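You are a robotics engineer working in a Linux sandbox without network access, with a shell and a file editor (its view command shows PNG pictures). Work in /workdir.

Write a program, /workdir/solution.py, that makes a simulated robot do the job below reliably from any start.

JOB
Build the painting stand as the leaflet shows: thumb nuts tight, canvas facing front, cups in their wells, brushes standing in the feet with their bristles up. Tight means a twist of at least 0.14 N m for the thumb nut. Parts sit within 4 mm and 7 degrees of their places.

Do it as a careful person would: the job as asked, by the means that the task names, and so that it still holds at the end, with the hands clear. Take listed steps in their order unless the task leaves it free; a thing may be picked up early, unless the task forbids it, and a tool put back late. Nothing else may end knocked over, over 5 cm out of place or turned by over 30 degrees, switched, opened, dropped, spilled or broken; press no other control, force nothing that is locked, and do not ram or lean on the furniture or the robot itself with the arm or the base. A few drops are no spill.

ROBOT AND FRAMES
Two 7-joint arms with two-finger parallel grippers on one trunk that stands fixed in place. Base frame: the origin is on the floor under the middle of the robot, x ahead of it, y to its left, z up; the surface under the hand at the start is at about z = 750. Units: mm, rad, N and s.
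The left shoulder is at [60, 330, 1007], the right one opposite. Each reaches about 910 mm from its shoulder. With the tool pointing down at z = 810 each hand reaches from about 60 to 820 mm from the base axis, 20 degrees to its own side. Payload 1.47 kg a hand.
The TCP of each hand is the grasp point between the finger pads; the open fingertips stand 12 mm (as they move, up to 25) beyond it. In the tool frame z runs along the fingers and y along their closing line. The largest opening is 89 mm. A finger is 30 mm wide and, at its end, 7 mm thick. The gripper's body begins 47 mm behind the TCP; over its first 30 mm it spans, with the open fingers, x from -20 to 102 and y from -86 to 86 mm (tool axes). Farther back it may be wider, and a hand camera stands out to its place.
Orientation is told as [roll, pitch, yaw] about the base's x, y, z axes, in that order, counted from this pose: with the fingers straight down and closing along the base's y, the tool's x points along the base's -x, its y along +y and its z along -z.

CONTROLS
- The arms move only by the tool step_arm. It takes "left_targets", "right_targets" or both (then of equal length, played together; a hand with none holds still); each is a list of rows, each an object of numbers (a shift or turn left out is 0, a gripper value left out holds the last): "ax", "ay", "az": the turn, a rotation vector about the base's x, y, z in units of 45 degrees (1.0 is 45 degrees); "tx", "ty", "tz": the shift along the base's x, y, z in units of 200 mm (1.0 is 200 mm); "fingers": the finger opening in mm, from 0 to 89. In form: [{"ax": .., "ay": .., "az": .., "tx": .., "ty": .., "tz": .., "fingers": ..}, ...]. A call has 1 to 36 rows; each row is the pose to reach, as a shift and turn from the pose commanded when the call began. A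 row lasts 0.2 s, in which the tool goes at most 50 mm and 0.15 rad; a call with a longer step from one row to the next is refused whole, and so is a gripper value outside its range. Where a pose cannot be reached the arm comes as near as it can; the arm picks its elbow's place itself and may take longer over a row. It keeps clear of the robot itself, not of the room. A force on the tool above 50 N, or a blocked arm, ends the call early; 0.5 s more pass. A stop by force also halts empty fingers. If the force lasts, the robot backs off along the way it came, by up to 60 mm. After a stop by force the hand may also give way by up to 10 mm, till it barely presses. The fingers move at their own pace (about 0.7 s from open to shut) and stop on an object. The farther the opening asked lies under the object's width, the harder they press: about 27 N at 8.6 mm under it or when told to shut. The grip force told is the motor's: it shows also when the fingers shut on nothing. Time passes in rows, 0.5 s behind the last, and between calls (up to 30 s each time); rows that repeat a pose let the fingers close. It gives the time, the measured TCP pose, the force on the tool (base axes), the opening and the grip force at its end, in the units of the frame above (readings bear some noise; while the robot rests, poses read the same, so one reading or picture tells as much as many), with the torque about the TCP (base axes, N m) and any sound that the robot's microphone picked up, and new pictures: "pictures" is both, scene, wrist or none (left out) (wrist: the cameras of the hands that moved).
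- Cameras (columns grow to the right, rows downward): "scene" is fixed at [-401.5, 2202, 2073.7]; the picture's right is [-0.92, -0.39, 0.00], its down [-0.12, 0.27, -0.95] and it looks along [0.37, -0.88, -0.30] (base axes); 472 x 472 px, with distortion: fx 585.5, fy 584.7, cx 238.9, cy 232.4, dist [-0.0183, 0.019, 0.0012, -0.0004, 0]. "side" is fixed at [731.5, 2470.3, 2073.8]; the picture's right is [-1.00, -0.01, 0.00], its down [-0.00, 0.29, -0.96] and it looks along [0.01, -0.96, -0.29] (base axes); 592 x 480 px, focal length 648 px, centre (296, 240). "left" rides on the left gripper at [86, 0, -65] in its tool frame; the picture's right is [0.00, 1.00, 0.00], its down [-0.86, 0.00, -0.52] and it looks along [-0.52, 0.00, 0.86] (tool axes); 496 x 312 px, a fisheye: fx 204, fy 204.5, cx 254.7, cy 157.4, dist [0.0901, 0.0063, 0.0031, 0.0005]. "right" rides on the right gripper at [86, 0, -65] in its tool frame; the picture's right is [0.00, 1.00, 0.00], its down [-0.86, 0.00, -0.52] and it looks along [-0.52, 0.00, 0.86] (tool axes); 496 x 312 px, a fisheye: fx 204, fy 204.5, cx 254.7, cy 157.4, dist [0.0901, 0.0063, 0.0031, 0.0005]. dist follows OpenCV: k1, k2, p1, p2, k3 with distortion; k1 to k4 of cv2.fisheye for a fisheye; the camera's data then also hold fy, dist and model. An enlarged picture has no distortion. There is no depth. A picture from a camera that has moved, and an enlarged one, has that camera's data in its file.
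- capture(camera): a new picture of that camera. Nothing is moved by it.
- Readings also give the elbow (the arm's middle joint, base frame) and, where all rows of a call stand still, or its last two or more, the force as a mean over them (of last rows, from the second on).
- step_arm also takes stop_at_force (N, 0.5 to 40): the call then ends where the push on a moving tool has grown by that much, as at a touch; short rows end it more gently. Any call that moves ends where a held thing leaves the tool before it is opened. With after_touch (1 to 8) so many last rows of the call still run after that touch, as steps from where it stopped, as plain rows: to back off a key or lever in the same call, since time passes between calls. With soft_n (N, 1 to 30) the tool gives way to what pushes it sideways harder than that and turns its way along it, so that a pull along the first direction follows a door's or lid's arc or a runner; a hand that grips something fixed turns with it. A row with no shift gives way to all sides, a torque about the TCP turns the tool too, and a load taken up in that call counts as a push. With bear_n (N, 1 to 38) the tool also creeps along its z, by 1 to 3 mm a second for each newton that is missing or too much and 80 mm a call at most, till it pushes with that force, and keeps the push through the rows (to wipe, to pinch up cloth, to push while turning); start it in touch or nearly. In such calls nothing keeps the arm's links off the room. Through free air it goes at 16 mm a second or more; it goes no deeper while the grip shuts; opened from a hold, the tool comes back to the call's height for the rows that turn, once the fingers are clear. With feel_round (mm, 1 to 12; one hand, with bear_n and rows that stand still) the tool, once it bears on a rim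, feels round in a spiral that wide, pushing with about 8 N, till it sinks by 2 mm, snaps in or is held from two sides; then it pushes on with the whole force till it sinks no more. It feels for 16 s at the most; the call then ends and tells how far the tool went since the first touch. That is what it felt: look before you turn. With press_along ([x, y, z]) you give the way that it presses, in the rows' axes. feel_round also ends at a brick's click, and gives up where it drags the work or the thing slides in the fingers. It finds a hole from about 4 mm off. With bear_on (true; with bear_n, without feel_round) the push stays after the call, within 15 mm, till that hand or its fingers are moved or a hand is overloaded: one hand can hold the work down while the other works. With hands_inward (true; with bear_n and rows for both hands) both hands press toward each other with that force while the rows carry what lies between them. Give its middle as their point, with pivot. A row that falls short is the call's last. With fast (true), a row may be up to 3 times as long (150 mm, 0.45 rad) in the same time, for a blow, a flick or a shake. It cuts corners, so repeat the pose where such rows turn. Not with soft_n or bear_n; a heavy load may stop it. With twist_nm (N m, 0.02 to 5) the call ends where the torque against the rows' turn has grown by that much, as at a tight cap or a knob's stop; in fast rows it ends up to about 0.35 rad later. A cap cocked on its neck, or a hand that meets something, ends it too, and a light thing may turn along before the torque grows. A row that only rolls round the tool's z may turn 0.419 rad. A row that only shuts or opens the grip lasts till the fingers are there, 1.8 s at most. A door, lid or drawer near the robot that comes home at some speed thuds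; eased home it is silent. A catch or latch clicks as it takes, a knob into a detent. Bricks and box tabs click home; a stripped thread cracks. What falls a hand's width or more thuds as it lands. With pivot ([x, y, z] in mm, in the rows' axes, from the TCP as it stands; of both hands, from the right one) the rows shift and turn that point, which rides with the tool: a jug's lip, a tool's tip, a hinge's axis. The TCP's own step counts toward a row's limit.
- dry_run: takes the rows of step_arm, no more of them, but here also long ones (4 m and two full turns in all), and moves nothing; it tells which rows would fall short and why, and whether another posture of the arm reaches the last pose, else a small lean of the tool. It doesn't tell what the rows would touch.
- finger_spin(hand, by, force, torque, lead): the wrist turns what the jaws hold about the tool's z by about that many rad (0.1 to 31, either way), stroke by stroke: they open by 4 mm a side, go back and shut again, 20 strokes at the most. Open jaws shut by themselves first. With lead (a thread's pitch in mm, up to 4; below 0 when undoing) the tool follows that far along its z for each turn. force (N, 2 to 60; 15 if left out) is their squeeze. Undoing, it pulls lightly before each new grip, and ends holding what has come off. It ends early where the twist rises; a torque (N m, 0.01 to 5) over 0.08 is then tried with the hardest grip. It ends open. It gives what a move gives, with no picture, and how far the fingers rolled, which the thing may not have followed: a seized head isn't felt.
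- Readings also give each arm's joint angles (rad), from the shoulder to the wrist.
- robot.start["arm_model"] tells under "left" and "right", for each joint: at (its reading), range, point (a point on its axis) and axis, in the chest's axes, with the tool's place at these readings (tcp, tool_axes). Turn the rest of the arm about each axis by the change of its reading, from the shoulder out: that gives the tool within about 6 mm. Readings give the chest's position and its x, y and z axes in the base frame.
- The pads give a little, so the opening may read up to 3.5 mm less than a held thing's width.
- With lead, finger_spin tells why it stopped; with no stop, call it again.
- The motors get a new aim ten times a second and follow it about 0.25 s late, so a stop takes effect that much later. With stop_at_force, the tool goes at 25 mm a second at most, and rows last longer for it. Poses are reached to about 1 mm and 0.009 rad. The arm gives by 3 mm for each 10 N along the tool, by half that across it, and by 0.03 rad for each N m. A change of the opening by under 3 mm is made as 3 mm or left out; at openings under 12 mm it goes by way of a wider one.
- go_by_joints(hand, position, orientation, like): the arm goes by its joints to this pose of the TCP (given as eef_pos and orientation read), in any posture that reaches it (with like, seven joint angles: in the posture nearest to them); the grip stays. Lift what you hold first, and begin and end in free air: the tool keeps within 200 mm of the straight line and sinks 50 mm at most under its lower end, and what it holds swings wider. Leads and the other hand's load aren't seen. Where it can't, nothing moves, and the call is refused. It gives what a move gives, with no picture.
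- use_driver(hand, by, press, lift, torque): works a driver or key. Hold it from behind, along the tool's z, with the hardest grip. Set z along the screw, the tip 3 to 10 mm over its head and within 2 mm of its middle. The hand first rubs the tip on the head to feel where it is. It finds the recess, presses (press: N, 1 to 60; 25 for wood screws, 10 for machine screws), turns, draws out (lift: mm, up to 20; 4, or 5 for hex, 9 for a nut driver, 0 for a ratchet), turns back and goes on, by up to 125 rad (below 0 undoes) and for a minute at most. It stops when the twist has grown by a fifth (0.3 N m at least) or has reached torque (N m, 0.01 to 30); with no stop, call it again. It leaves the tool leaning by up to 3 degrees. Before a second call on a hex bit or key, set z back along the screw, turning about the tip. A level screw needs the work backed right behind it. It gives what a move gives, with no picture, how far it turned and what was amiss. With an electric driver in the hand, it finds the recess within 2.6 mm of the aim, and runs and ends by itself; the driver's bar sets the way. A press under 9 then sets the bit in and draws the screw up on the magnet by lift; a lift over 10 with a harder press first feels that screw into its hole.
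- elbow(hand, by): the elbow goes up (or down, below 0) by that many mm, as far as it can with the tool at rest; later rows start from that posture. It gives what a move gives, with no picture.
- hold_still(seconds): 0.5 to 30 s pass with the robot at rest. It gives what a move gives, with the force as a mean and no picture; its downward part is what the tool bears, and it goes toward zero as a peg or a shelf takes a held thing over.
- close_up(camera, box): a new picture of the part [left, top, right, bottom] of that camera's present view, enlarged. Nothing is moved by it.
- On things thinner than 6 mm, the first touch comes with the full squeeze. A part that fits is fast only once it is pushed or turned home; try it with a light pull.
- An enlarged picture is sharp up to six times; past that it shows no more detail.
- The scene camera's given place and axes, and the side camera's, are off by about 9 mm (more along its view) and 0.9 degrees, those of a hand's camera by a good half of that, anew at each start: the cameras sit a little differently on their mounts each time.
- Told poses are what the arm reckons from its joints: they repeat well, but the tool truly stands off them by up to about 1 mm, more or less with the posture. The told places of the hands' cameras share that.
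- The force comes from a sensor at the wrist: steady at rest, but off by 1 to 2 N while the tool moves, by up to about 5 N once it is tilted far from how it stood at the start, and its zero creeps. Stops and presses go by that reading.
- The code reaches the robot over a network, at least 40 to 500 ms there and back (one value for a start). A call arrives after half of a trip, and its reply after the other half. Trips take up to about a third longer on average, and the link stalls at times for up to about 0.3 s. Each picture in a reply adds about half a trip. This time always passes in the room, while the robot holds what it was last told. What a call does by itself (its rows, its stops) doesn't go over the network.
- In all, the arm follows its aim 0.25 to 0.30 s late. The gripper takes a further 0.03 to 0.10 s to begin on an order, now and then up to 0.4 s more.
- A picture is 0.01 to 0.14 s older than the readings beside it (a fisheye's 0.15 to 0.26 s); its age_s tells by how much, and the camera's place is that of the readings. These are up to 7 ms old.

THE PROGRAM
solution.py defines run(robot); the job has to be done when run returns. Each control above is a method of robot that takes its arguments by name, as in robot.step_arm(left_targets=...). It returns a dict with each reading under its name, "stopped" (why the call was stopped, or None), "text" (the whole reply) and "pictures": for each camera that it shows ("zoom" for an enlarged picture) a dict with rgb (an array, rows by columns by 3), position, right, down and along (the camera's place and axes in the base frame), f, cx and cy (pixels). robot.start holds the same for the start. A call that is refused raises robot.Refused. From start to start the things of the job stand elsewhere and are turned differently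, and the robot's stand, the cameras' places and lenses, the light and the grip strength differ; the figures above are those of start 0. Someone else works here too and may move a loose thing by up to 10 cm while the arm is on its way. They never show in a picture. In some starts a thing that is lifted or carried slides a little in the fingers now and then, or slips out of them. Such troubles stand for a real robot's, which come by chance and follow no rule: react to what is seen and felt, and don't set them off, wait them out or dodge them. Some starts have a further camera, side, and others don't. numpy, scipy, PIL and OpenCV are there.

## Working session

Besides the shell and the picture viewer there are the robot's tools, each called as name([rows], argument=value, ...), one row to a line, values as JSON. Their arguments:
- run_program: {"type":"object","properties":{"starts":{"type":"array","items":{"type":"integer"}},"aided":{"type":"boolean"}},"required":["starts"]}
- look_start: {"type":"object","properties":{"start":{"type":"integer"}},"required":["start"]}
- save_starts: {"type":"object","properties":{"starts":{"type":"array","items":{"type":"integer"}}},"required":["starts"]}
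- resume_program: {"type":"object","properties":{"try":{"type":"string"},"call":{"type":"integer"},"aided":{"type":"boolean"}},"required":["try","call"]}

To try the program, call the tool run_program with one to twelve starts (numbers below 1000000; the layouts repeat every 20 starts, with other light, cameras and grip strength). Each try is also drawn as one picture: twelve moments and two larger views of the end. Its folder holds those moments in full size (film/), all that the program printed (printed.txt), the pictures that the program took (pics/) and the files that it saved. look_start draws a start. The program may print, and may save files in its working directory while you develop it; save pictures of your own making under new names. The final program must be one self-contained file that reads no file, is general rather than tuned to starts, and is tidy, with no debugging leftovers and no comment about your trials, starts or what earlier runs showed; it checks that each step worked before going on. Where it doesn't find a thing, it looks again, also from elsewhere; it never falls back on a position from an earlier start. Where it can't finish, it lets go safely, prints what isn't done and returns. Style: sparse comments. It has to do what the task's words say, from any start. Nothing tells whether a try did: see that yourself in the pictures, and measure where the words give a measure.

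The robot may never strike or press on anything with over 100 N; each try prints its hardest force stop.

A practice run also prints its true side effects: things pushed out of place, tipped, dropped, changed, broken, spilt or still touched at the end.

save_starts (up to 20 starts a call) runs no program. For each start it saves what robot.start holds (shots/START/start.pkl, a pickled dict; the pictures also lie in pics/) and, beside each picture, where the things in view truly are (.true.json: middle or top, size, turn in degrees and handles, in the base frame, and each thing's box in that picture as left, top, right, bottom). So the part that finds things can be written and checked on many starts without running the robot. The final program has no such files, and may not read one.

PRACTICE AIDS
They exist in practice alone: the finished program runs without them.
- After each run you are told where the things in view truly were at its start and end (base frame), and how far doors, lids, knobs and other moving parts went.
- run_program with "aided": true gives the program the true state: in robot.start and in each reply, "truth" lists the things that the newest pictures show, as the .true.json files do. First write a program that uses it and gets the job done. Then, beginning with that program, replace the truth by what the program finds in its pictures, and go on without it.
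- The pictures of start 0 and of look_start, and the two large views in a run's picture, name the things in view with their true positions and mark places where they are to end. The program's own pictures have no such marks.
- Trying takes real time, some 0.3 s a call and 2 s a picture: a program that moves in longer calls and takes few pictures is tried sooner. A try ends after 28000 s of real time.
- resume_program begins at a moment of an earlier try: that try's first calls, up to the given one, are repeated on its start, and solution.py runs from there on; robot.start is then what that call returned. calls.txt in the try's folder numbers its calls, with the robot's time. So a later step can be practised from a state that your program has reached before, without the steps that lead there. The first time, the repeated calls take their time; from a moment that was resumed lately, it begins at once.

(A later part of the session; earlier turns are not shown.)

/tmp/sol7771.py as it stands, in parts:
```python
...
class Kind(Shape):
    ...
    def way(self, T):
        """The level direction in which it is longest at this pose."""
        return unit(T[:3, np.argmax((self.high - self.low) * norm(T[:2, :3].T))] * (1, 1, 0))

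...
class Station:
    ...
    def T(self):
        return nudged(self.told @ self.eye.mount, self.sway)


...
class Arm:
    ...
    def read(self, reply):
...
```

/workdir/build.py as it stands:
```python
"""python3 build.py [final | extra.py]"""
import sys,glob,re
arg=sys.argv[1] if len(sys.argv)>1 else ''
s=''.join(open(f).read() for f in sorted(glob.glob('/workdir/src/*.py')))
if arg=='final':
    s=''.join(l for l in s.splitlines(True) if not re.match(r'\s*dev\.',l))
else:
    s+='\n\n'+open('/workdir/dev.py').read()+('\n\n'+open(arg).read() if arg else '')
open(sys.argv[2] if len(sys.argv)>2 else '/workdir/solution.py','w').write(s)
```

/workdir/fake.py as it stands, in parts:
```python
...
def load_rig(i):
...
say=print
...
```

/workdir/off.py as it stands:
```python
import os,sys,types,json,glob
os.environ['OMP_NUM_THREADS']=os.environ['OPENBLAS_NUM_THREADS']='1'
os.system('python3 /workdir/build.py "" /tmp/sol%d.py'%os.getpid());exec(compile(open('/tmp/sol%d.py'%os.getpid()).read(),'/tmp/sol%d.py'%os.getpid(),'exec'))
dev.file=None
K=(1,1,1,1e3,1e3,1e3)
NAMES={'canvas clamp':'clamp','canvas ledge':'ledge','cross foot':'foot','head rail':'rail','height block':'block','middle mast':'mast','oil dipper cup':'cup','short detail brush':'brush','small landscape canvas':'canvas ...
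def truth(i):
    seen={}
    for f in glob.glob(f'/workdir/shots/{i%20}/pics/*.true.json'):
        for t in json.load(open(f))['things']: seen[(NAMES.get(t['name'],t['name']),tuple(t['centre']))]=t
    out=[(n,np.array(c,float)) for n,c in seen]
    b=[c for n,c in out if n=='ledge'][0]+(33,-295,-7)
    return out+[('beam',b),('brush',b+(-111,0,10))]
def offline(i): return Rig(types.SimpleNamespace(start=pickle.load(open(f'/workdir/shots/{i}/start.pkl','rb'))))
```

```bash
cd /workdir && cat src/60_look.py src/15_kinds.py
```

```text
# ---------------------------------------------------------------- looking

class Rig:
    """The robot and what it knows of the room."""

    def __init__(self, robot):
        self.robot = robot
        self.arms = [Arm(self, name, robot.start) for name in HANDS]
        self.parts, self.beam, self.props, self.slides = [], None, Boxes(), 0
        self.fixed = self.hiding = self.level = self.middle = self.sheet = None

    def furnish(self, clutter=0.0):
        """Sets out the board, the jig and the leaflet around the beam, and unknown things up to that height.
        Till the leaflet is found, a wide berth behind the board is left for it."""
        self.middle = self.beam.place.copy()
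        self.level = pose(self.middle, turn(turn_of(self.beam.T)[2] * Z))
        sheet, wide = (self.level @ pose((158, 50, -BOARD)), 285) if self.sheet is None else (self.sheet, 214)
        easel = (Boxes.spans(((-2, 30), (-wide, wide), (0, 308))).at(SHEET_LEAN)
                 + Boxes.spans(((2, 210), (-wide, wide), (0, 6)), ((70, 210), (-wide, wide), (0, 110))))
        around = Boxes.spans(((-BOARD_X, BOARD_X), (-BOARD_Y, BOARD_Y), (-30, -TOUCH)), ((-31, 31), (-47, 47), (-5, 12)),
                             ((-25, 25), (-127, 127), (-5, 12)), ((-2000, 2000), (-2000, 2000), (-500, clutter - BOARD - TOUCH)))
        trunk = Boxes.spans(((-80, 60), (-70, 70), (700, 1560)), *[((-10, 130), (y - 70, y + 70), (700, 1000)) for y in (-330, 330)])
        self.fixed = around.at(self.level) + easel.at(sheet) + trunk
        self.hiding = Boxes.spans(*[span for s in (-1, 1) for span in (((s * 25, s * 30), (-45, 45), (-5, 11)),
                                                                       ((-24, 24), (s * 121, s * 126), (-5, 11)))],
                                  ((1 - BOARD_X, BOARD_X - 1), (1 - BOARD_Y, BOARD_Y - 1), (-30, -1.5)),
                                  ((-2000, 2000), (-2000, 2000), (-500, -1.5 - BOARD))).at(self.level)
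        if self.sheet is not None:
            self.hiding += Boxes.spans(((3, 5), (-208, 208), (8, 298))).at(self.sheet @ SHEET_LEAN)

    def ground(self, spot):
        """The height of the board or the table there."""
        x, y = apply(inv(self.beam.T), np.r_[spot[:2], self.middle[2]])[:2]
        return self.middle[2] - (0 if abs(x) < BOARD_X and abs(y) < BOARD_Y else BOARD)

    def blind(self, *parts):
        """What can hide these parts."""
        return Boxes.join([self.hiding] + [p.kind.opaque.at(p.T) for p in self.parts if p not in parts])


TABLE, FRONT, BOARD, BOARD_X, BOARD_Y = 750.0, 240.0, 12.0, 134.0, 440.0
CLUTTER, TOUCH, LEVEL = 112.0, 0.8, 1e-5
SHEET_LEAN = spin(28 * DEG * Y)
GRID = np.array([(0, 100.4 * k, z) for k in range(-2, 3) for z in range(16, 277, 8)]
                + [(0, y, 13 + 88 * k) for k in range(4) for y in range(-196, 200, 8)])


def open_up(arm):
    """Opens the empty hand as far as there is room, which clears its camera's view."""
    boxes = Room(arm).boxes
    for opening in () if arm.load else (OPEN, 60.0, 40.0):
        if opening > arm.width + 8 and hand_boxes(opening).at(arm.T).gap(boxes) > 5:
            arm.grip(opening)


def park(arm):
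    spot = np.array([300, 400 * arm.side, arm.rig.middle[2] + 330])
    if norm(arm.T[:3, 3] - spot) < 30:
        return
    poses = np.array([pose(spot, turn(t * DEG * Z) @ TOOL_DOWN) for t in (0, 60, -60, 120, -120)])
    q, cost = reachable(arm, poses, Room(arm), arm.q)
    travel(arm, q.reshape(-1, 7)[(cost + 2 * strides(q, arm.q)).argmin()])
    open_up(arm)


def visit(arm, postures):
    """Goes to the first of the postures that a way leads to; tells whether there was one."""
    for q in itertools.islice(postures, 3):
        try:
            travel(arm, q)
            return True
        except NoWay:
            pass
    return False


def camera_axes(azimuth, elevation, roll=0, dip=0):
    """Of a camera that looks from that side and height (degrees), rolled and dipped."""
    a, e = azimuth * DEG, elevation * DEG
    along = -np.array([np.cos(e) * np.cos(a), np.cos(e) * np.sin(a), np.sin(e)])
    right = unit(cross(Z, along))
    return np.c_[right, cross(along, right), along] @ turn(roll * DEG * Z) @ turn(dip * DEG * X), along


def look_from(arm, cameras):
    """Puts the camera at one of these poses, by choice an early one; tells whether it could."""
    room = Room(arm)
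    q, cost = reachable(arm, np.array(cameras) @ inv(CAMERA), room, arm.q)
    q, cost = q.reshape(-1, 7), (cost + strides(q, arm.q) + np.arange(len(q))[:, None]).ravel()
    cost[room.gaps(q, arm.boxes) < 30] = np.inf
    return visit(arm, (q[k] for k in np.argsort(cost) if np.isfinite(cost[k])))


def find_beam(rig):
    """Finds the base beam; gives the arm that saw it best."""
    for spot in (None, (330, 200), (450, 130), (250, 300)):
        found = []
        for arm in rig.arms:
            if spot:
                arm.move(raised(arm.aim, max(TABLE + 380 - arm.aim[2, 3], 0)))
                arm.move(pose((spot[0], spot[1] * arm.side, TABLE + 380), TOOL_DOWN))
            view = arm.whole_view()
            for _, T in Chart([view], TABLE + BOARD + 14, (250, -400), (850, 400)).suggest(KIT['beam'], Z, lambda _: TABLE + BOARD, 4):
                T = T @ spin(np.pi * Z) if T[0, 0] < 0 else T
                beam, *ledges = [settled(KIT[name], T @ F, [view], Boxes(), 9, None, (12, 12, 2, 0.01, 0.01, 0.1)) for name, F in
                                 (('beam', np.eye(4)), ('ledge', pose(7 * Z)), ('ledge', pose(7 * Z, turn(np.pi * Z))))]
                if beam.score > max(0.7, *(ledge.score for ledge in ledges)):
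                    found.append((beam.worth, pose(np.r_[beam.T[:2, 3], TABLE + BOARD], turn(turn_of(beam.T)[2] * Z)), arm))
        dev.log('beam', [(round(float(w)), T[:3, 3].round().tolist(), a.name) for w, T, a in found])
        if found:
            _, T, arm = max(found, key=lambda f: f[0])
            rig.beam = Part(KIT['beam'], T)
            rig.beam.built = True
            rig.parts.append(rig.beam)
            rig.furnish(CLUTTER)
            return arm
    raise Trouble('the base beam is not in sight')


def calibrate(arm):
    """Finds how the camera sits on its mount and how it tints, from views of the beam from many sides."""
    rig = arm.rig
    beam, views = rig.beam, []
    halves = [Boxes.spans(((-24, 24), y, (0, BEAM_TOP))).corners() for y in ((-120, 0), (0, 120))]
    park(arm.other)
    for azimuth, *others in ((180, 85, 0, -20), (180, 35, 0, 0), (110, 40, 0, 0), (90, 88, 0, -20), (180, 70, 180, 0)):
        axes, along = camera_axes(arm.side * azimuth, *others)
        if look_from(arm, [pose(apply(beam.T, BEAM_TOP * Z) - far * along, axes) for far in (210, 250, 290)]):
            views += arm.close_ups(*[apply(beam.T, half) for half in halves])
            body = Body(beam.kind, beam.T, (8, 8, 1, LEVEL, LEVEL, 0.02))
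            fit([body], views, rig.blind(beam), 12 if len(views) < 7 else 5, mounts=True)
            beam.T = body.T
            dev.log('calibrate', arm.name, twist_between(np.eye(4), arm.eye.mount) * dev.K, beam.place, body.score)
    top = apply(beam.T, [(x, y, BEAM_TOP) for x in (-17, -12, 12, 17) for y in range(-80, 81, 10)])
    rgb = np.concatenate([view.sample(uv[view.inside(uv)][None])[0] for view in views
                          for uv in [view.project(top)] if view.inside(uv).any()] + [np.zeros((0, 3))])
    if (rgb[:, 0] < 240).sum() > 20:
        arm.eye.tint = np.median(chroma(rgb[rgb[:, 0] < 240], PAINTS['beech']), 1)
    body = Body(beam.kind, raised(beam.T, TABLE + BOARD - beam.place[2]), (8, 8, 0.5, LEVEL, LEVEL, 0.02))
    traces = fit([body], views, rig.blind(beam), 1.5, (0.4, 0.001), True)
    dev.draw('calibrate', traces, views)
    dev.log('calibrated', arm.name, twist_between(np.eye(4), arm.eye.mount) * dev.K, body.T[:3, 3], turn_of(body.T) * 1e3, body.score, arm.eye.tint)
    if len(views) < 6 or body.score < 0.6:
        raise Trouble(f'the {arm.name} camera could not be lined up on the base beam')
    beam.T = beam.home = body.T
    rig.furnish(CLUTTER)


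def place_of_sheet(views, near):
    """The pose of the leaflet's foot at which its printed grid meets the most dark lines, and the share that does."""
    lines = []
    for view in views:
        grey = cv2.GaussianBlur(view.rgb.min(2).astype(np.float32), (0, 0), 0.8)
        paper = cv2.morphologyEx(grey, cv2.MORPH_CLOSE, np.ones((7, 7)))
        lines.append(np.clip(((paper - grey) / (paper + 30) - 0.03) / 0.06, 0, 1).astype(np.float32))
    for spans, slack in (((45, 130, 0.2), 7), ((9, 9, 0.03), 3)):
        steps = [np.arange(-span, span + 1e-6, slack * size) for span, size in zip(spans, (0.5, 0.5, 0.003))]
        poses = np.array([near @ pose((x, y, 0), turn(yaw * Z)) for x, y, yaw in itertools.product(*steps)])
        wide = [cv2.blur(cv2.dilate(line, np.ones((slack, slack))), (3, 3)) for line in lines]
        shares = []
        for some in np.array_split(poses @ SHEET_LEAN, len(poses) // 300 + 1):
            points = (GRID @ some[:, :3, :3].transpose(0, 2, 1) + some[:, None, :3, 3]).reshape(-1, 3)
            met = [cv2.remap(line, view.project(points).reshape(len(some), -1, 2).astype(np.float32), None, cv2.INTER_LINEAR)
                   for view, line in zip(views, wide)]
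            shares += list(np.max(met, 0).mean(1))
        near = poses[np.argmax(shares)]
    return near, max(shares)


def find_leaflet(rig):
    """Finds where the leaflet stands behind the board."""
    near = rig.level @ pose((175, 50, -BOARD))
    grid = apply(near @ SHEET_LEAN, GRID)
    spot, views = grid.mean(0), []
    eyes = spot + sphere_of_eyes((25, 40), (380,))
    for arm in nearest_first(rig, spot):
        park(arm.other)
        if visit(arm, vantages(arm, spot, eyes, 4 * unit(eyes - spot)[:, 0], Room(arm), grid[::9])):
            views += arm.close_ups(*[around(spot + y * Y, 140) for y in (-140, 0, 140)])
            dev.keep('leaflet', (rig, views))
            sheet, share = place_of_sheet(views, near)
            dev.log('leaflet', twist_between(near, sheet) * dev.K, share)
            if share > 0.45:
                rig.sheet = sheet
                return


def overlook(arm, spot):
    """Views of the table around the spot from straight above; none if the arm can't get there."""
    above = np.r_[spot[:2], arm.rig.middle[2]]
    cameras = [pose(above + shift, camera_axes(180 + yaw * arm.side, 89, 0, -18)[0])
               for shift in ((-20, 0, 430), (-60, 0, 400), (-120, 40 * arm.side, 380)) for yaw in (0, 25)]
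    if not look_from(arm, cameras):
        return []
    arm.rest()
    return [arm.zoom(np.array([arm.lens['cx'] + column, row]), 60) for column in (-112, 0, 112) for row in (60, 172)]


def around(spot, radius):
    return spot + radius * np.r_[np.eye(3), -np.eye(3)]


def nearest_first(rig, spot):
    return sorted(rig.arms, key=lambda arm: norm(arm.chain.point[0] - spot))


def search(rig, kinds, spots):
    """Looks from above at one spot after another till parts of all these kinds are found; gives the kinds still missing."""
    kinds, sights = list(kinds), []
    for group in spots:
        for spot in group:
            for arm in nearest_first(rig, spot):
                park(arm.other)
                sights.append(overlook(arm, spot))
                if sights[-1]:
                    break
        dev.keep('survey', (rig, sights))
        for body in recognise(kinds, sights, rig):
            part = Part(body.shape, body.T)
            part.found_at(body)
            rig.parts.append(part)
            kinds.remove(part.kind)
            dev.log('found', part.kind.name, part.place, body.T[2, :3], body.score, body.lead / body.count, part.flat, part.sure)
            if body.flat and apply(body.T, part.kind.solid.corners())[:, 2].min() > rig.middle[2] + part.kind.perch - 3:
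                rig.props += part.kind.props_at(part.T)
        if not kinds:
            break
    return kinds


def whole_table(rig):
    return [[rig.middle + (x, y, 0) for x, y in group] for group in (
        ((0, 130), (0, 390), (0, -130), (0, -390)), ((170, -220), (170, -430)), ((170, 430), (-110, 250), (-110, -250)))]


def close_looks(rig, part, count=2):
    """Close-ups of a part from sides that show its outline and its holes."""
    spot, views, ways = part.place.copy(), [], []
    eyes = spot + sphere_of_eyes((35, 55, 80), (150 + 0.6 * norm(part.kind.high),))
    rims = apply(part.T, part.kind.table[part.kind.table[:, 13] > 0, :3])
    cost = np.zeros(len(eyes))
    for spots, radius in ((spot[None], 999), (rims, 1.5)) if len(rims) else ((spot[None], 999),):
        seen = in_sight(part, spots, radius, eyes, rig.blind(part))
        cost -= np.log((seen + 1) / (seen.max() + 1))
    if part.kind.name == 'canvas':
        cost += 2 * unit(eyes - spot) @ part.T[:3, 0]
    for arm in nearest_first(rig, spot):
        if len(ways) < count:
            park(arm.other)
        while len(ways) < count:
            sameness = sum(4 * np.maximum(unit(eyes - spot) @ way - 0.6, 0) for way in ways)
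            if not visit(arm, vantages(arm, spot, eyes, cost + sameness, Room(arm), part.boxes.corners())):
                break
            views += arm.close_ups(np.r_[part.boxes.corners(), around(spot, 35)])
            ways.append(unit(apply(arm.T, CAMERA[:3, 3]) - spot))
    return views


def inspect(rig, part):
    """Takes a close look at how a loose part lies; tells whether it is there."""
    views, blind = close_looks(rig, part), rig.blind(part)
    body = best_pose(part.kind, part.T, views, blind, (0.8, 0.003), True)
    body = grounded(body, views, blind, (0.8, 0.003), rig.ground)
    dev.draw('inspect', body.traces, views)
    dev.log('inspect', part.kind.name, twist_between(part.T, body.T) * dev.K, body.score, body.lead / (body.count + 1), body.flat)
    if body.score > LIKELY:
        part.found_at(body)
        part.sure = part.inspected = True
    return body.score > LIKELY


def rotations(axis, count, flip=None):
    turns = [spin(axis * 2 * np.pi * k / count) for k in range(count)]
    return turns + ([T @ spin(flip * np.pi) for T in turns] if flip is not None else [])


class Kind(Shape):
    """A part of the kit. Its frame lies as the stand's does once it is built in:
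    x to the back, y to the left, z up."""

    def __init__(self, name, paint, grams, turns=(np.eye(4),), rests=(Z,), step=2.5):
        super().__init__(paint, step)
        self.name, self.weight, self.turns, self.rests = name, grams / 102, list(turns), rests
        self.pinches, self.props = [], Boxes()
        self.round = len(self.turns) >= 12
        self.handle, self.upright, self.play = np.zeros(3), 0.0, (0.3, 0.3, 0.3, 0.003, 0.003, 0.005)
        self.heart, self.aside, self.perch = np.zeros(3), np.zeros(3), 0.0

    def fancy(self, grasps, middles):
        """What speaks against these grasps for building it in."""
        coaxial = (1 + grasps[..., 2, 2]) * 50 + norm(grasps[..., :2, 3])
        return norm(middles - self.handle) / 35 + self.upright * coaxial

    def way(self, T):
        """The level direction in which it is longest at this pose."""
        return unit(T[:3, np.argmax((self.high - self.low) * norm(T[:2, :3].T))] * (1, 1, 0))

    def props_at(self, T):
        way = self.way(T)
        return self.props.at(pose(T[:3, 3], np.c_[way, cross(Z, way), Z]))

    def pinch(self, axis, *faces):
        """The fingers may close along this axis on these spans."""
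        self.pinches.append((axis, Boxes.spans(*faces)))
        return self

    def bar(self, x, y, z, *axes):
        for axis in axes:
            self.pinch(axis, (x, y, z))
        return self.slab(x, y, z)

    def disc(self, radius, low, high):
        for a in (0, 30 * DEG, 60 * DEG):
            self.solid += Boxes([(0, 0, (low + high) / 2)], [(radius, 0.27 * radius, (high - low) / 2)]).at(spin(a * Z))
            self.solid += Boxes([(0, 0, (low + high) / 2)], [(0.27 * radius, radius, (high - low) / 2)]).at(spin(a * Z))
        for a in (0, 45 * DEG):
            self.opaque += Boxes([(0, 0, (low + high) / 2)], [(0.7 * radius, 0.7 * radius, (high - low) / 2 - 0.1)]).at(spin(a * Z))
        return self


POST_Y, FOOT_Y, WELL_Y, BRUSH_X, BEAM_TOP, SHOULDER, GROOVE = 66.0, 100.0, 102.0, -64.0, 32.0, 89.0, -1.0


def kit():
    both = (-1, 1)
    beam = Kind('beam', 'beech', 200)
    a, b = FOOT_Y - 9.3, FOOT_Y + 9.3
    beam.prism([(-120, 0), (120, 0), (120, 32), (b, 32), (b, 12), (a, 12), (a, 32), (-a, 32), (-a, 12), (-b, 12),
                (-b, 32), (-120, 32)], 0, -24, 24)
    beam.fill(*[((-24, 24), y, (0, 32)) for y in ((-a, a), (b, 120), (-120, -b))], ((-24, 24), (-120, 120), (0, 12)))
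    beam.slot(0, 0, (8.5, 20.5), (32, 1))

    post = Kind('post', 'beech', 22, rotations(Z, 4), (X,)).bar((-6, 6), (-6, 6), (-111, SHOULDER), 0)
    post.tube(SHOULDER, 111, 3, painted=False).ring(0, 0, 3, (111, 1), hole=False, count=12)
    post.solid += Boxes.spans(((-3, 3), (-3, 3), (SHOULDER, 111)))
    post.opaque += Boxes.spans(((-2.1, 2.1), (-2.1, 2.1), (SHOULDER, 110.8)))

    foot = Kind('foot', 'beech', 42, rests=(Z, Y, X))
    foot.prism([(-13, -80), (13, -80), (13, 80), (-13, 80), (-13, 24.4), (-0.7, 24.4), (-0.7, -24.4), (-13, -24.4)],
               1, -9, 9).ring(BRUSH_X, 0, 3.8, (13, 1))
    legs = [(x, (-9, 9), (-13, 13)) for x in ((-80, -24.4), (24.4, 80))]
    bridge = ((-24.4, 24.4), (-9, 9), (-0.7, 13))
    foot.fill(bridge, *legs).pinch(1, bridge, *legs).pinch(2, legs[0]).pinch(2, legs[1])

    block = Kind('block', 'walnut', 18, rotations(Z, 4, X), step=2.0).bar((-16, 16), (-16, 16), (-15, 15), 0, 2)
    block.slot(0, 0, (12.8, 12.8), (15, 1), (-15, -1))

    faces = ((7, 1), (-7, -1))
    ledge = Kind('ledge', 'beech', 100, rests=(Z, X)).bar((-27.5, 27.5), (-124, 124), (-7, 7), 0, 2)
    ledge.pinch(0, ((-27.5, -20), (-50, 50), (GROOVE + 1, 7)))
    ledge.solid = Boxes.spans(((-27.5, 27.5), (-124, 124), (-7, GROOVE)), ((-27.5, -20), (-76, 76), (-7, 7)),
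                              ((-3, 27.5), (-76, 76), (-7, 7)), *[((-27.5, 27.5), (s * 76, s * 124), (-7, 7)) for s in both])
    ledge.slot(5.5, 0, (9.1, 21.1), *faces).slot(-11.5, 0, (17, 152), (7, 1))
    clamp = Kind('clamp', 'cherry', 70, rests=(Z, X)).bar((-24.5, 24.5), (-84, 84), (-7, 7), 0, 2)
    clamp.slot(12.5, 0, (9, 21), *faces).slot(-4.5, 0, (17, 152), (-7, -1))
    rail = Kind('rail', 'beech', 30, rotations(Z, 2, X), (Z, X)).bar((-12, 12), (-84, 84), (-6, 6), 0, 2)
    rail.slot(0, 0, (9, 21), (6, 1), (-6, -1))
    for side in both:
        beam.slot(0, side * POST_Y, (12.1, 12.1), (32, 1))
        ledge.slot(5.5, side * POST_Y, (12.6, 12.6), *faces).ring(-0.5, side * WELL_Y, 15.4, (7, 1), count=32)
        clamp.slot(12.5, side * POST_Y, (12.6, 12.6), *faces)
        rail.ring(0, side * POST_Y, 3.6, (6, 1), (-6, -1))

    canvas = Kind('canvas', 'linen', 60, rests=(Z, X, Y), step=4).bar((-8, 8), (-75, 75), (-50, 50), 0)
    mast = Kind('mast', 'cherry', 25, rotations(Z, 2, X), (X, Y)).bar((-4, 4), (-10, 10), (-120, 120), 0, 1)

    washer = Kind('washer', 'steel', 8, rotations(Z, 24, X), step=1.5).disc(10, -2, 2)
    washer.ring(0, 0, 10, (2, 1), (-2, -1), hole=False, depth=4, count=32).ring(0, 0, 3.6, (2, 1), (-2, -1))
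    washer.pinch(0, ((-10, 10), (-1, 1), (-2, 2)))

    nut = Kind('nut', 'brass', 45, rotations(Z, 12), (Z, X), 1.5).disc(13, -2, 7.5).disc(8, -7.5, -2)
    nut.prism([(13.5 * np.cos(t), 13.5 * np.sin(t)) for t in (np.arange(12) + 0.5) * 30 * DEG], 2, -2, 7.5, False)
    nut.ring(0, 0, 3.2, (7.5, 1), (-7.5, -1)).ring(0, 0, 8, (-7.5, -1), hole=False, depth=5)
    nut.tube(-2, 7.5, 13.2).tube(-7.5, -2, 8)
    nut.pinch(0, ((-13, 13), (-3, 3), (-2, 7.5))).pinch(0, ((-8, 8), (-3, 3), (-7.5, -2)))

    cup = Kind('cup', 'steel', 10, rotations(Z, 24), (Z, X), 2.0).disc(15, -14, 14).tube(-14, 14, 15)
    cup.ring(0, 0, 15, (-14, -1), hole=False, count=32).ring(0, 0, 14.7, (14, 1), count=48)
    cup.pinch(0, ((-15, 15), (-1, 1), (-14, 14)))

    brush = Kind('brush', 'red', 6, rotations(Z, 24), (X,)).fill(((-3.6, 3.6), (-3.6, 3.6), (-65, 65)))
    brush.opaque = Boxes.spans(((-2.4, 2.4), (-2.4, 2.4), (-64, 48)))
    brush.tube(-63, 24.7, 3.5).band(24.7, 3.5).tube(24.7, 46.7, 3.5, 2.8, False).tube(54, 63, 2.6, 0.5, False)
    brush.ring(0, 0, 3.2, (-65, -1), hole=False, count=10).pinch(0, ((-3.6, 3.6), (-1, 1), (-65, 26)))
    beam.play, post.play = (1.2, 1.2, 1.0, 0.003, 0.003, 0.003), (0.2, 0.2, 0.3, 0.0015, 0.0015, 0.006)
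    canvas.play = brush.play = (0.8, 0.8, 0.4, 0.005, 0.015, 0.01)
    block.play = nut.play = washer.play = (0.4, 0.4, 0.4, 0.01, 0.01, 0.05)
    post.handle, brush.handle, nut.upright = -45 * Z, -15 * Z, 10.0
    canvas.props = Boxes.spans(*[((-41, 41), (s * 8.5, s * 15), (-50, -37)) for s in both])
    post.props = mast.props = Boxes.spans(*[((s * 64, s * 75), (-24, 24), (-13, -5)) for s in both])
    brush.props = Boxes.spans(*[((s * 25, s * 35), (-9.5, 9.5), (-10, 3)) for s in both])
    washer.props = Boxes.spans(((-4, 4), (-4, 4), (-9, -2)))
    post.heart, brush.heart, canvas.aside = -11 * Z, -18 * Z, -16 * X
    post.perch = mast.perch = washer.perch = brush.perch = 7.0
    return {k.name: k.done() for k in (beam, post, foot, block, ledge, canvas, clamp, rail, mast, washer, nut, cup, brush)}


KIT = kit()
STOCK = [KIT[name] for name in ('ledge', 'clamp', 'canvas', 'mast', 'post', 'post', 'foot', 'foot', 'rail', 'block',
                                'block', 'brush', 'brush', 'nut', 'nut', 'cup', 'cup', 'washer', 'washer')]
```

```bash
cd /workdir && python3 build.py && cat fake.py | head -120; cat t_drop.py; cat t_p.py
```

```text
"""Kinematic dry run of the whole job, without vision."""
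exec(open('/workdir/off.py').read())
import time
def load_rig(i):
    f='/workdir/rigs/rig%d.pkl'%i
    if not os.path.exists(f):
        os.makedirs('/workdir/rigs',exist_ok=True)
        rig,sights=dev.load(sorted(glob.glob(f'/workdir/runs/0[1-9][0-9]_start{i}/k00[6-9]*_survey.pkl'))[0])
        rig.beam.T=rig.beam.home=pose(rig.beam.place,turn(turn_of(rig.beam.T)[2]*Z));rig.furnish();rig.props=Boxes();rig.parts=[rig.beam];rig.beam.hosts=[]
        for b in recognise(STOCK,sights,rig):
            p=Part(b.shape,b.T);p.found_at(b);p.sure=True;rig.parts.append(p)
            if b.flat and apply(b.T, p.kind.solid.corners())[:, 2].min() > rig.middle[2] + p.kind.perch - 3: rig.props+=p.kind.props_at(p.T)
        os.chdir('/tmp');dev.file='x';dev.keep('r%d'%i,rig);dev.file=None;os.system('mv k0000_r%d.pkl %s'%(i,f));os.chdir('/workdir')
    rig=dev.load(f)
    if rig.sheet is None:
        sights=dev.load(sorted(glob.glob(f'/workdir/runs/0[1-9][0-9]_start{i}/k0[01]*_survey.pkl'))[0])[1];rig.furnish()
        rig.sheet=place_of_sheet(sights[0][3:]+sights[2][3:],rig.level@pose((175,50,-BOARD)))[0]
        lg=dev.file;os.chdir('/tmp');dev.file='x';dev.keep('r%d'%i,rig);dev.file=lg;os.system('mv k0000_r%d.pkl %s'%(i,f));os.chdir('/workdir')
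    for a in rig.arms: a.station=None
    rig.furnish()
    return rig
notes=[]
def stub():
    def sync(a):
        if a.load: a.load.T=a.T@a.hold
    def rows(a,poses,fingers=None,**o):
        for T in poses:
            q,ok=a.chain.solve(T[None],a.q[None],12);a.q=q[0]
            if not ok[0]: notes.append('UNREACH');break
        a.T=poses[-1].copy() if len(poses) else a.T;a.aim=a.T.copy();sync(a)
        if fingers is not None: a.width=([p.width for p in G['plans'] if p.arm is a and p.shut==fingers]+[fingers])[0]
    def swing(a,q): a.q=q;a.T=a.chain.forward(q)[0][0];a.aim=a.T.copy();sync(a)
    def call(a,control,**k):
        for arm in a.rig.arms:
            r=k[arm.name+'_targets'][-1];tw=np.r_[[r[x]*200 for x in('tx','ty','tz')],[r[x]*45*DEG for x in('ax','ay','az')]]
            c=pose(a.rig.arms[1].T[:3,3]+k['pivot']) if 'pivot' in k and arm is a.rig.arms[0] else c if 'pivot' in k else arm.T
            rows(arm,between(arm.T,nudged(c,tw)@inv(c)@arm.T))
        return {'stopped':None}
    Arm.call=call
    Arm.rows,Arm.swing,Arm.rest,Arm.close_ups=rows,swing,lambda a,s=0:0,lambda a,*g:[]
    def fit_(bodies,*a,**k):
        for b in bodies: b.score,b.count,b.worth=1.,100.,45.
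        return []
    G=globals();G['plans']=[]
    t0=G['take']
    def take_(p): G['plans']=[p]+G['plans'][:1];return t0(p)
    def tighten_(plan,seat): park(plan.arm.other);plan.arm.move(seat.frame()@inv(plan.arm.hold));return True
    def sits(seat,part,views): part.T=seat.frame();return True
    def set_down_(plan):
        travel(plan.arm,plan.put);plan.arm.move(plan.goal@inv(plan.arm.hold));let_go(plan);plan.part.flat=plan.part.sure=True
    def inspect_(rig,part):
        close_looks(rig,part);part.sure=True
        if not part.flat and apply(part.T,part.kind.solid.corners())[:,2].min()<rig.middle[2]+3 and np.abs(part.T[2,:3]).max()>0.99: part.T=laid_flat(part.kind,part.T,rig.ground(part.place))
        return True
    w0=G['watch']
    def watch_(*a):
        r=w0(*a)
        if not r: notes.append('unwatched')
        return r
    G['ATTEMPTS']=6
    def recover_(seat,plan,trouble,r=recover):
        if 'can not be gripped' in str(trouble): raise trouble
        r(seat,plan,trouble)
    G.update(recover=recover_,fit=fit_,take=take_,tighten=tighten_,sits_in=sits,measure=lambda *a:True,set_down=set_down_,inspect=inspect_,watch=watch_,OVER=0,print=lambda *a,**k:None)
    def log(*a,level=0):
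        if a[0]=='plan': notes.append(a[2][0].upper()+('-'+a[3][:3] if a[3]!='direct' else '')+'%.0f'%a[5]+(' tip%s z%s x%s'%(a[7],a[13].round(1),a[15].round(1)) if os.environ.get('V') else ''))
        if a[0] in('drag','roll'): notes.append(a[0]+(str(a[4].round()[:2])+a[6] if a[0]=='drag' else ''))
        if a[0] in('TROUBLE','STOPPED'): notes.append('<%s>'%a[-1])
    dev.log=log
say=print
if __name__=='__main__':
    rigs={i:load_rig(i) for i in map(int,sys.argv[1:])};stub()
    for i,rig in rigs.items():
        out=[];t00=time.process_time()
        for seat in leaflet(rig):
            t=time.process_time();notes.clear();fill(seat);t=time.process_time()-t
            if len(notes)>1 or t>25 or os.environ.get('V'): out.append('%s %s%s'%(seat.title,' '.join(notes),' (%.0fs)'%t if t>25 else ''))
            if seat.part is None:
                p=[p for p in rig.parts if p.kind is seat.kind and not p.built][0];p.T=seat.frame();seat.take_in(p)
            if os.environ.get('K'): os.chdir('/tmp');dev.file='x';dev.keep('f%d_%s'%(i,seat.title.replace(' ','_')),rig);dev.file=None
        say(i,'%.0fs'%(time.process_time()-t00),'; '.join(out),flush=True)
"""t_drop.py layout n kinds...: whole recoveries of parts lying at random"""
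exec(open('fake.py').read().split("if __name__")[0])
i,n=int(sys.argv[1]),int(sys.argv[2]);rig=load_rig(i);stub();rnd=np.random.default_rng(i)
RESTS={'foot':[Z,Y,-Y,-Z],'post':[X],'block':[Z,X],'ledge':[Z,-Z],'canvas':[X,-X],'clamp':[Z,-Z],'rail':[Z,X],'mast':[X],'washer':[Z],'nut':[Z,-Z,X],'cup':[Z,X,-Z],'brush':[X]}
for seat in leaflet(rig):
    part=[p for p in rig.parts if p.kind is seat.kind and not p.built][0]
    if seat.kind.name in sys.argv[3:] and not seat.title.startswith('left'):
        for rest in RESTS[seat.kind.name][int(os.environ.get('R',0)):]:
            for k in range(n):
                others=Boxes.join([rig.props,rig.fixed]+[p.boxes for p in rig.parts if p is not part]);t=time.process_time()
                while True:
                    xy=rig.middle+(rnd.uniform(-190,190),rnd.uniform(-330,330),0)
                    yaw=rnd.uniform(0,6.3)
                    if seat.kind.name=='canvas': xy=rig.middle+(rnd.uniform(-100,150),rnd.uniform(-330,-50),0);yaw=rnd.normal()*.5
                    part.T=laid_flat(part.kind,pose(xy,turn(yaw*Z))@up_to(rest),rig.ground(xy))
                    if part.boxes.gap(others)>0.3 and len({rig.ground(c) for c in part.boxes.corners()})==1: break
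                part.flat=part.sure=True;part.built=False;seat.part=None;part.failed=[];notes.clear();at=(part.place-rig.middle)[:2].round().astype(int).tolist()
                for a in rig.arms: a.load=None;park(a)
                fill(seat)
                say(i,seat.kind.name,rest.astype(int).tolist(),at,'%.0f'%(yaw/DEG),'OK' if seat.part else 'FAIL',' '.join(notes)[:200],'%.0fs'%(time.process_time()-t),flush=True)
    part.T=seat.frame();seat.take_in(part)
exec(open('fake.py').read().split("if __name__")[0])
rig=load_rig(3);stub()
for seat in leaflet(rig):
    part=[p for p in rig.parts if p.kind is seat.kind and not p.built][0]
    if seat.kind.name=='canvas': break
    part.T=seat.frame();seat.take_in(part)
kind=part.kind
rooms=[Room(arm,[part],[]) for arm in rig.arms];things=rooms[0].things
for xy in ((-39,-245),(-60,280)):
    start=part.T=laid_flat(part.kind,pose(rig.middle+(*xy,0))@up_to(X),rig.middle[2])
    axis=Y;rolled=laid_flat(kind,start@spin(90*DEG*axis),rig.middle[2])
    goals=sorted(itertools.islice(free_spots(rig,part,rolled),12),key=lambda T: norm(T[:3, 3] - start[:3, 3]))
    for n in (4,7,9,10):
        grasps=list(clasps(part,axis,rolled))[n]
        hands=Boxes.join(FIST.grown((6,0,0)).at(g) for g in grasps)
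        for goal in [g for g in goals if hands.at(g).gap(things)>3][:3]:
            path=through([start, raised(start, 70), raised(goal, 70), raised(goal, 0.5)])
            routes = [[T @ grasp for T in (raised(start, LIFT), start, *path, raised(path[-1], 2 * LIFT))] for grasp in grasps]
            out=[]
            for room,poses in zip(rooms,routes):
                q,c=reachable(room.arm,poses[0][None],room,room.arm.q);q=q[np.isfinite(c)]
                if not len(q): out.append('none');continue
                p,good=room.arm.chain.follow(through(poses),q);L=room.links(p.reshape(-1,7)).reshape(len(q),-1).min(1)
                out.append((len(q),int(good.sum()),int((L>8).sum()),reachable(room.arm,poses[-2][None],room,room.arm.q)[1].min().round(1)))
            say(xy,n,(goal[:2,3]-rig.middle[:2]).round(),len(path),gaps_at(hands + kind.solid, np.array(path[1:-1]), things, 5).min().round(1),out,(start@grasps[0])[:3,2],(goal@grasps[0])[:3,2])
```

```bash
cd /workdir && (timeout 500 python3 fake.py 18 8 > f1.txt 2>&1 &  timeout 500 python3 fake.py 9 3 > f2.txt 2>&1; wait); tail -30 f1.txt; tail -30 f2.txt
```

```text
18 71s rail drag[-24.  -6.]behind drag[ -0. -25.]on_top drag[ 0. 25.]behind drag[ -0. -25.]on_top drag[ 0. 25.]behind drag[ -0. -25.]on_top <the rail could not be built in: it lies too awkwardly>
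8 53s right nut L-DET2 R3
9 113s right brush drag[43. 25.]on_top R-HAN2 (67s)
3 48s 
```

```bash
cd /workdir && cat > t_p.py <<'E'
exec(open('fake.py').read().split("if __name__")[0])
for i in (9,18):
    rig=load_rig(i)
    say(i,rig.middle.round())
    for p in rig.parts: say('  ',p.kind.name,(p.place-rig.middle).round(),p.T[2,:3].round(2),p.kind.way(p.T).round(2),p.flat)
E
python3 t_p.py; grep -h -A3 "===== \(left\|right\) brush" runs/018_start29/log.txt | cut -c1-250; ls runs/018_start38 | head -80
```

```text
9 [625. 120. 762.]
[993 1398s c135] ===== left brush
[993 1398s c137] plan brush left direct cost 3.38 tip [ 2. -6. -0.] w 7.20 pick z [ 0.    0.13 -0.99] put z [ 0.25 -0.96 -0.13] x [ 0.03 -0.13  0.99] up [-0.26  0.97 -0.  ] [0. 0. 1.]
[1000 1409s c138] take brush [ 0.5   0.49  0.04 -0.1  -0.    5.89] 0.96
[1003 1413s c138] down None [ 0.2   0.24  0.06  0.2   0.   -1.04] [-0.2  0.4 -0.2]
--
[1047 1451s c142] ===== right brush
[1047 1451s c148] plan brush left DETOUR cost 4.02 tip [ -3.   0. -59.] w 7.20 pick z [-0.   -0.26 -0.97] put z [ 0.26 -0.   -0.97] x [0.97 0.   0.26] up [ 1. -0. -0.] [ 1. -0. -0.]
[1057 1472s c148] take brush [1.27 1.69 0.16 0.09 0.   4.04] 0.88
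[1060 1476s c148] down None [ 0.06 -0.29 -0.16  1.71  1.94 -2.8 ] [-1.3  0.7  0.2]
calls.txt
d0022_calibrate.jpg
d0042_calibrate.jpg
d0091_take.jpg
d0102_measure.jpg
d0113_measure.jpg
d0144_after.jpg
d0151_take.jpg
d0162_measure.jpg
d0173_measure.jpg
d0200_after.jpg
d0208_take.jpg
d0218_measure.jpg
d0228_measure.jpg
d0234_measure.jpg
d0245_after.jpg
d0251_take.jpg
d0261_measure.jpg
d0272_measure.jpg
d0283_after.jpg
d0290_take.jpg
d0300_measure.jpg
d0310_measure.jpg
d0316_measure.jpg
d0328_after.jpg
d0334_take.jpg
d0344_measure.jpg
d0354_measure.jpg
d0366_after.jpg
d0372_take.jpg
d0383_measure.jpg
d0395_measure.jpg
d0403_measure.jpg
d0411_measure.jpg
d0424_after.jpg
d0431_take.jpg
d0443_measure.jpg
d0456_measure.jpg
d0467_after.jpg
d0477_take.jpg
d0488_measure.jpg
d0500_measure.jpg
d0508_measure.jpg
d0520_after.jpg
d0539_inspect.jpg
d0574_inspect.jpg
d0609_inspect.jpg
d0643_take.jpg
d0653_measure.jpg
d0663_measure.jpg
d0669_measure.jpg
d0680_after.jpg
d0688_after.jpg
d0696_inspect.jpg
d0702_take.jpg
d0712_measure.jpg
d0721_measure.jpg
d0727_measure.jpg
d0738_after.jpg
d0746_after.jpg
d0754_inspect.jpg
d0759_take.jpg
d0769_measure.jpg
d0778_measure.jpg
d0784_measure.jpg
d0795_after.jpg
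d0802_after.jpg
d0808_inspect.jpg
d0812_take.jpg
d0821_measure.jpg
d0830_measure.jpg
d0836_measure.jpg
d0847_after.jpg
d0856_after.jpg
d0864_inspect.jpg
d0868_take.jpg
d0878_measure.jpg
d0887_measure.jpg
d0893_measure.jpg
d0904_after.jpgTraceback (most recent call last):
  File "/workdir/t_p.py", line 5, in <module>
    for p in rig.parts: say('  ',p.kind.name,(p.place-rig.middle).round(),p.T[2,:3].round(2),p.kind.way(p.T).round(2),p.flat)
                                                                                                                      ^^^^^^
AttributeError: 'Part' object has no attribute 'flat'
```

```bash
cd /workdir && sed -i 's/,p.flat)/,getattr(p,"flat",None))/' t_p.py && python3 t_p.py; grep -n -B1 -A12 "===== rail" runs/018_start38/log.txt | cut -c1-250
```

```text
9 [625. 120. 762.]
   beam [0. 0. 0.] [0. 0. 1.] [0. 1. 0.] None
   ledge [-33. 295.   7.] [0. 0. 1.] [0. 1. 0.] True
   clamp [  49. -250.    7.] [ 0. -0.  1.] [ 0.  1. -0.] True
   canvas [ 112. -250.   50.] [0. 0. 1.] [0. 1. 0.] True
   mast [ 37. 290.  11.] [ 1. -0. -0.] [-0. -1. -0.] True
   post [ 78. 289.  13.] [ 1. -0. -0.] [-0. -1. -0.] True
   post [118. 289.  13.] [ 1. -0. -0.] [-0. -1. -0.] True
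   foot [ -56. -250.   13.] [-0. -0.  1.] [ 0.  1. -0.] True
   foot [  -8. -250.   13.] [-0. -0.  1.] [ 0.  1. -0.] True
   rail [-104.  265.    6.] [-0.  0.  1.] [0. 1. 0.] True
   block [-127. -406.   15.] [-0.  0.  1.] [-0.8  0.6  0. ] True
   block [ -49. -393.   15.] [ 0. -0.  1.] [-0.22  0.98 -0.  ] True
   brush [-112.    0.   11.] [1. 0. 0.] [-0. -1.  0.] True
   brush [113.   0.  11.] [1. 0. 0.] [ 0. -1.  0.] True
   nut [-108. -300.    7.] [-0.  0.  1.] [-0.22  0.97  0.  ] True
   nut [-102.  395.    7.] [0. 0. 1.] [0.99 0.17 0.  ] True
   cup [  25. -386.   14.] [-0.  0.  1.] [ 0.99 -0.16 -0.  ] True
   cup [  95. -385.   14.] [-0.  0.  1.] [ 1.   -0.09 -0.  ] True
   washer [-106. -230.    9.] [ 0. -0.  1.] [0.97 0.23 0.  ] True
   washer [-105. -175.    9.] [ 0. -0.  1.] [-0.13  0.99 -0.  ] True
18 [426.  19. 761.]
   beam [0. 0. 0.] [0. 0. 1.] [-0.  1.  0.] None
   ledge [-34. 295.   7.] [-0.  0.  1.] [-0.  1.  0.] True
   canvas [ 113. -250.   50.] [ 0. -0.  1.] [-0.  1. -0.] True
   mast [ 36. 290.  11.] [ 1.  0. -0.] [-0. -1. -0.] True
   post [ 77. 289.  13.] [ 1.  0. -0.] [ 0. -1. -0.] True
   post [117. 289.  13.] [ 1. -0. -0.] [ 0. -1. -0.] True
   foot [  -8. -250.   13.] [-0. -0.  1.] [-0.  1. -0.] True
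   foot [-174. -229.    1.] [-0.  0.  1.] [ 0.04  1.   -0.  ] True
   block [ -57. -372.   15.] [-0.  0.  1.] [ 0.99  0.15 -0.  ] True
   block [-130. -411.   15.] [-0. -0.  1.] [-0.63  0.77 -0.  ] True
   brush [-112.   -0.   11.] [ 1.  0. -0.] [ 0. -1. -0.] True
   brush [113.  -0.  11.] [ 1. -0.  0.] [ 0.01 -1.    0.  ] True
   nut [-108. -301.    7.] [-0. -0.  1.] [ 0.97  0.25 -0.  ] True
   nut [-105.  415.    7.] [-0.  0.  1.] [-0.2   0.98  0.  ] True
   cup [  26. -386.   14.] [-0. -0.  1.] [-0.  1. -0.] True
   cup [  95. -385.   14.] [-0. -0.  1.] [ 1.  0. -0.] True
   washer [-105. -230.    9.] [0. 0. 1.] [0.99 0.13 0.  ] True
   washer [-105. -175.    9.] [0. 0. 1.] [-0.01  1.    0.  ] True
   clamp [  17. -465.    4.] [-0.17  0.03  0.99] [0.98 0.2  0.  ] False
   rail [-143.  203.    0.] [ 0.72 -0.    0.69] [-0.  1. -0.] False
175-[520 641s c89] after clamp [0.32 0.23 0.29 3.64 0.62 0.9 ] [0.98] [0.53, 0.91, 0.87, 0.88, 0.0] [-12.24   0.15 170.29]
176:[520 641s c89] ===== rail
177-[520 641s c94] drag rail right [282.26 224.33 761.91] [-24.15  -6.47   0.  ] [ 0.  0. -1.]
178-[528 665s c94] dragged None [-23.66  -6.23  -4.67] [-0.1  0.1  0.3]
179-[539 681s c95] inspect rail [  0.57   1.35 -14.16   1.12 134.55   5.15] -0.05 inf False
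180-[539 681s c95] search rail [315.03 218.1  761.57]
181-[556 691s c98] found rail [280.92 223.81 761.38] [ 0.67 -0.    0.74] 0.97 inf False True
182-[556 691s c100] drag rail right [280.92 223.81 761.38] [-24.15  -6.47   0.  ] [ 0.  0. -1.]
183-[563 712s c100] dragged None [-23.72  -7.41  -4.94] [ 0.1  0.  -0.2]
184-[574 729s c101] inspect rail [   1.62    5.72   -7.18   21.45 -573.27  -19.32] -0.40 inf False
185-[574 729s c101] search rail [315.03 216.4  761.57]
186-[591 740s c104] found rail [280.55 223.95 761.  ] [ 0.65 -0.    0.76] 0.97 inf False True
187-[591 740s c105] drag rail right [280.55 223.95 761.  ] [-25.   0.   0.] [ 0.  0. -1.]
188-[598 760s c105] dragged None [-24.65  -0.25  -6.45] [-0.3 -0.4 -0.3]
```

look_start(start=58)

```text
clock: 0.0
left_eef_pos: [367.8, 134.6, 1103.1]
left_orientation: [0.0, 0.0, -0.002]
left_wrist_force: [0.0, 0.0, 0.0]
left_ft_torque: [0.0, 0.0, 0.0]
left_width: 88.9
left_grip_force: 0.0
left_joint angles: [1.063, -0.415, -0.386, 2.021, -0.152, 1.508, -2.426]
left_elbow: [41.0, 404.0, 1295.1]
right_eef_pos: [347.8, -180.3, 1100.6]
right_orientation: [0.0, 0.0, 0.0]
right_wrist_force: [0.0, 0.0, 0.0]
right_ft_torque: [0.0, 0.0, 0.0]
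right_width: 88.9
right_grip_force: 0.0
right_joint angles: [1.089, -0.581, -0.426, 2.128, -0.229, 1.553, -2.412]
right_elbow: [23.1, -447.0, 1278.0]
chest position: [0.0, -0.1, 1006.9]
chest axes: [[1.0, 0.0, 0.0], [0.0, 1.0, 0.0], [0.0, 0.0, 1.0]]
pictures: runs/019_start58/pics/000_scene.png, runs/019_start58/pics/000_right.png, runs/019_start58/pics/000_left.png, runs/019_start58/pics/000_side.png
```

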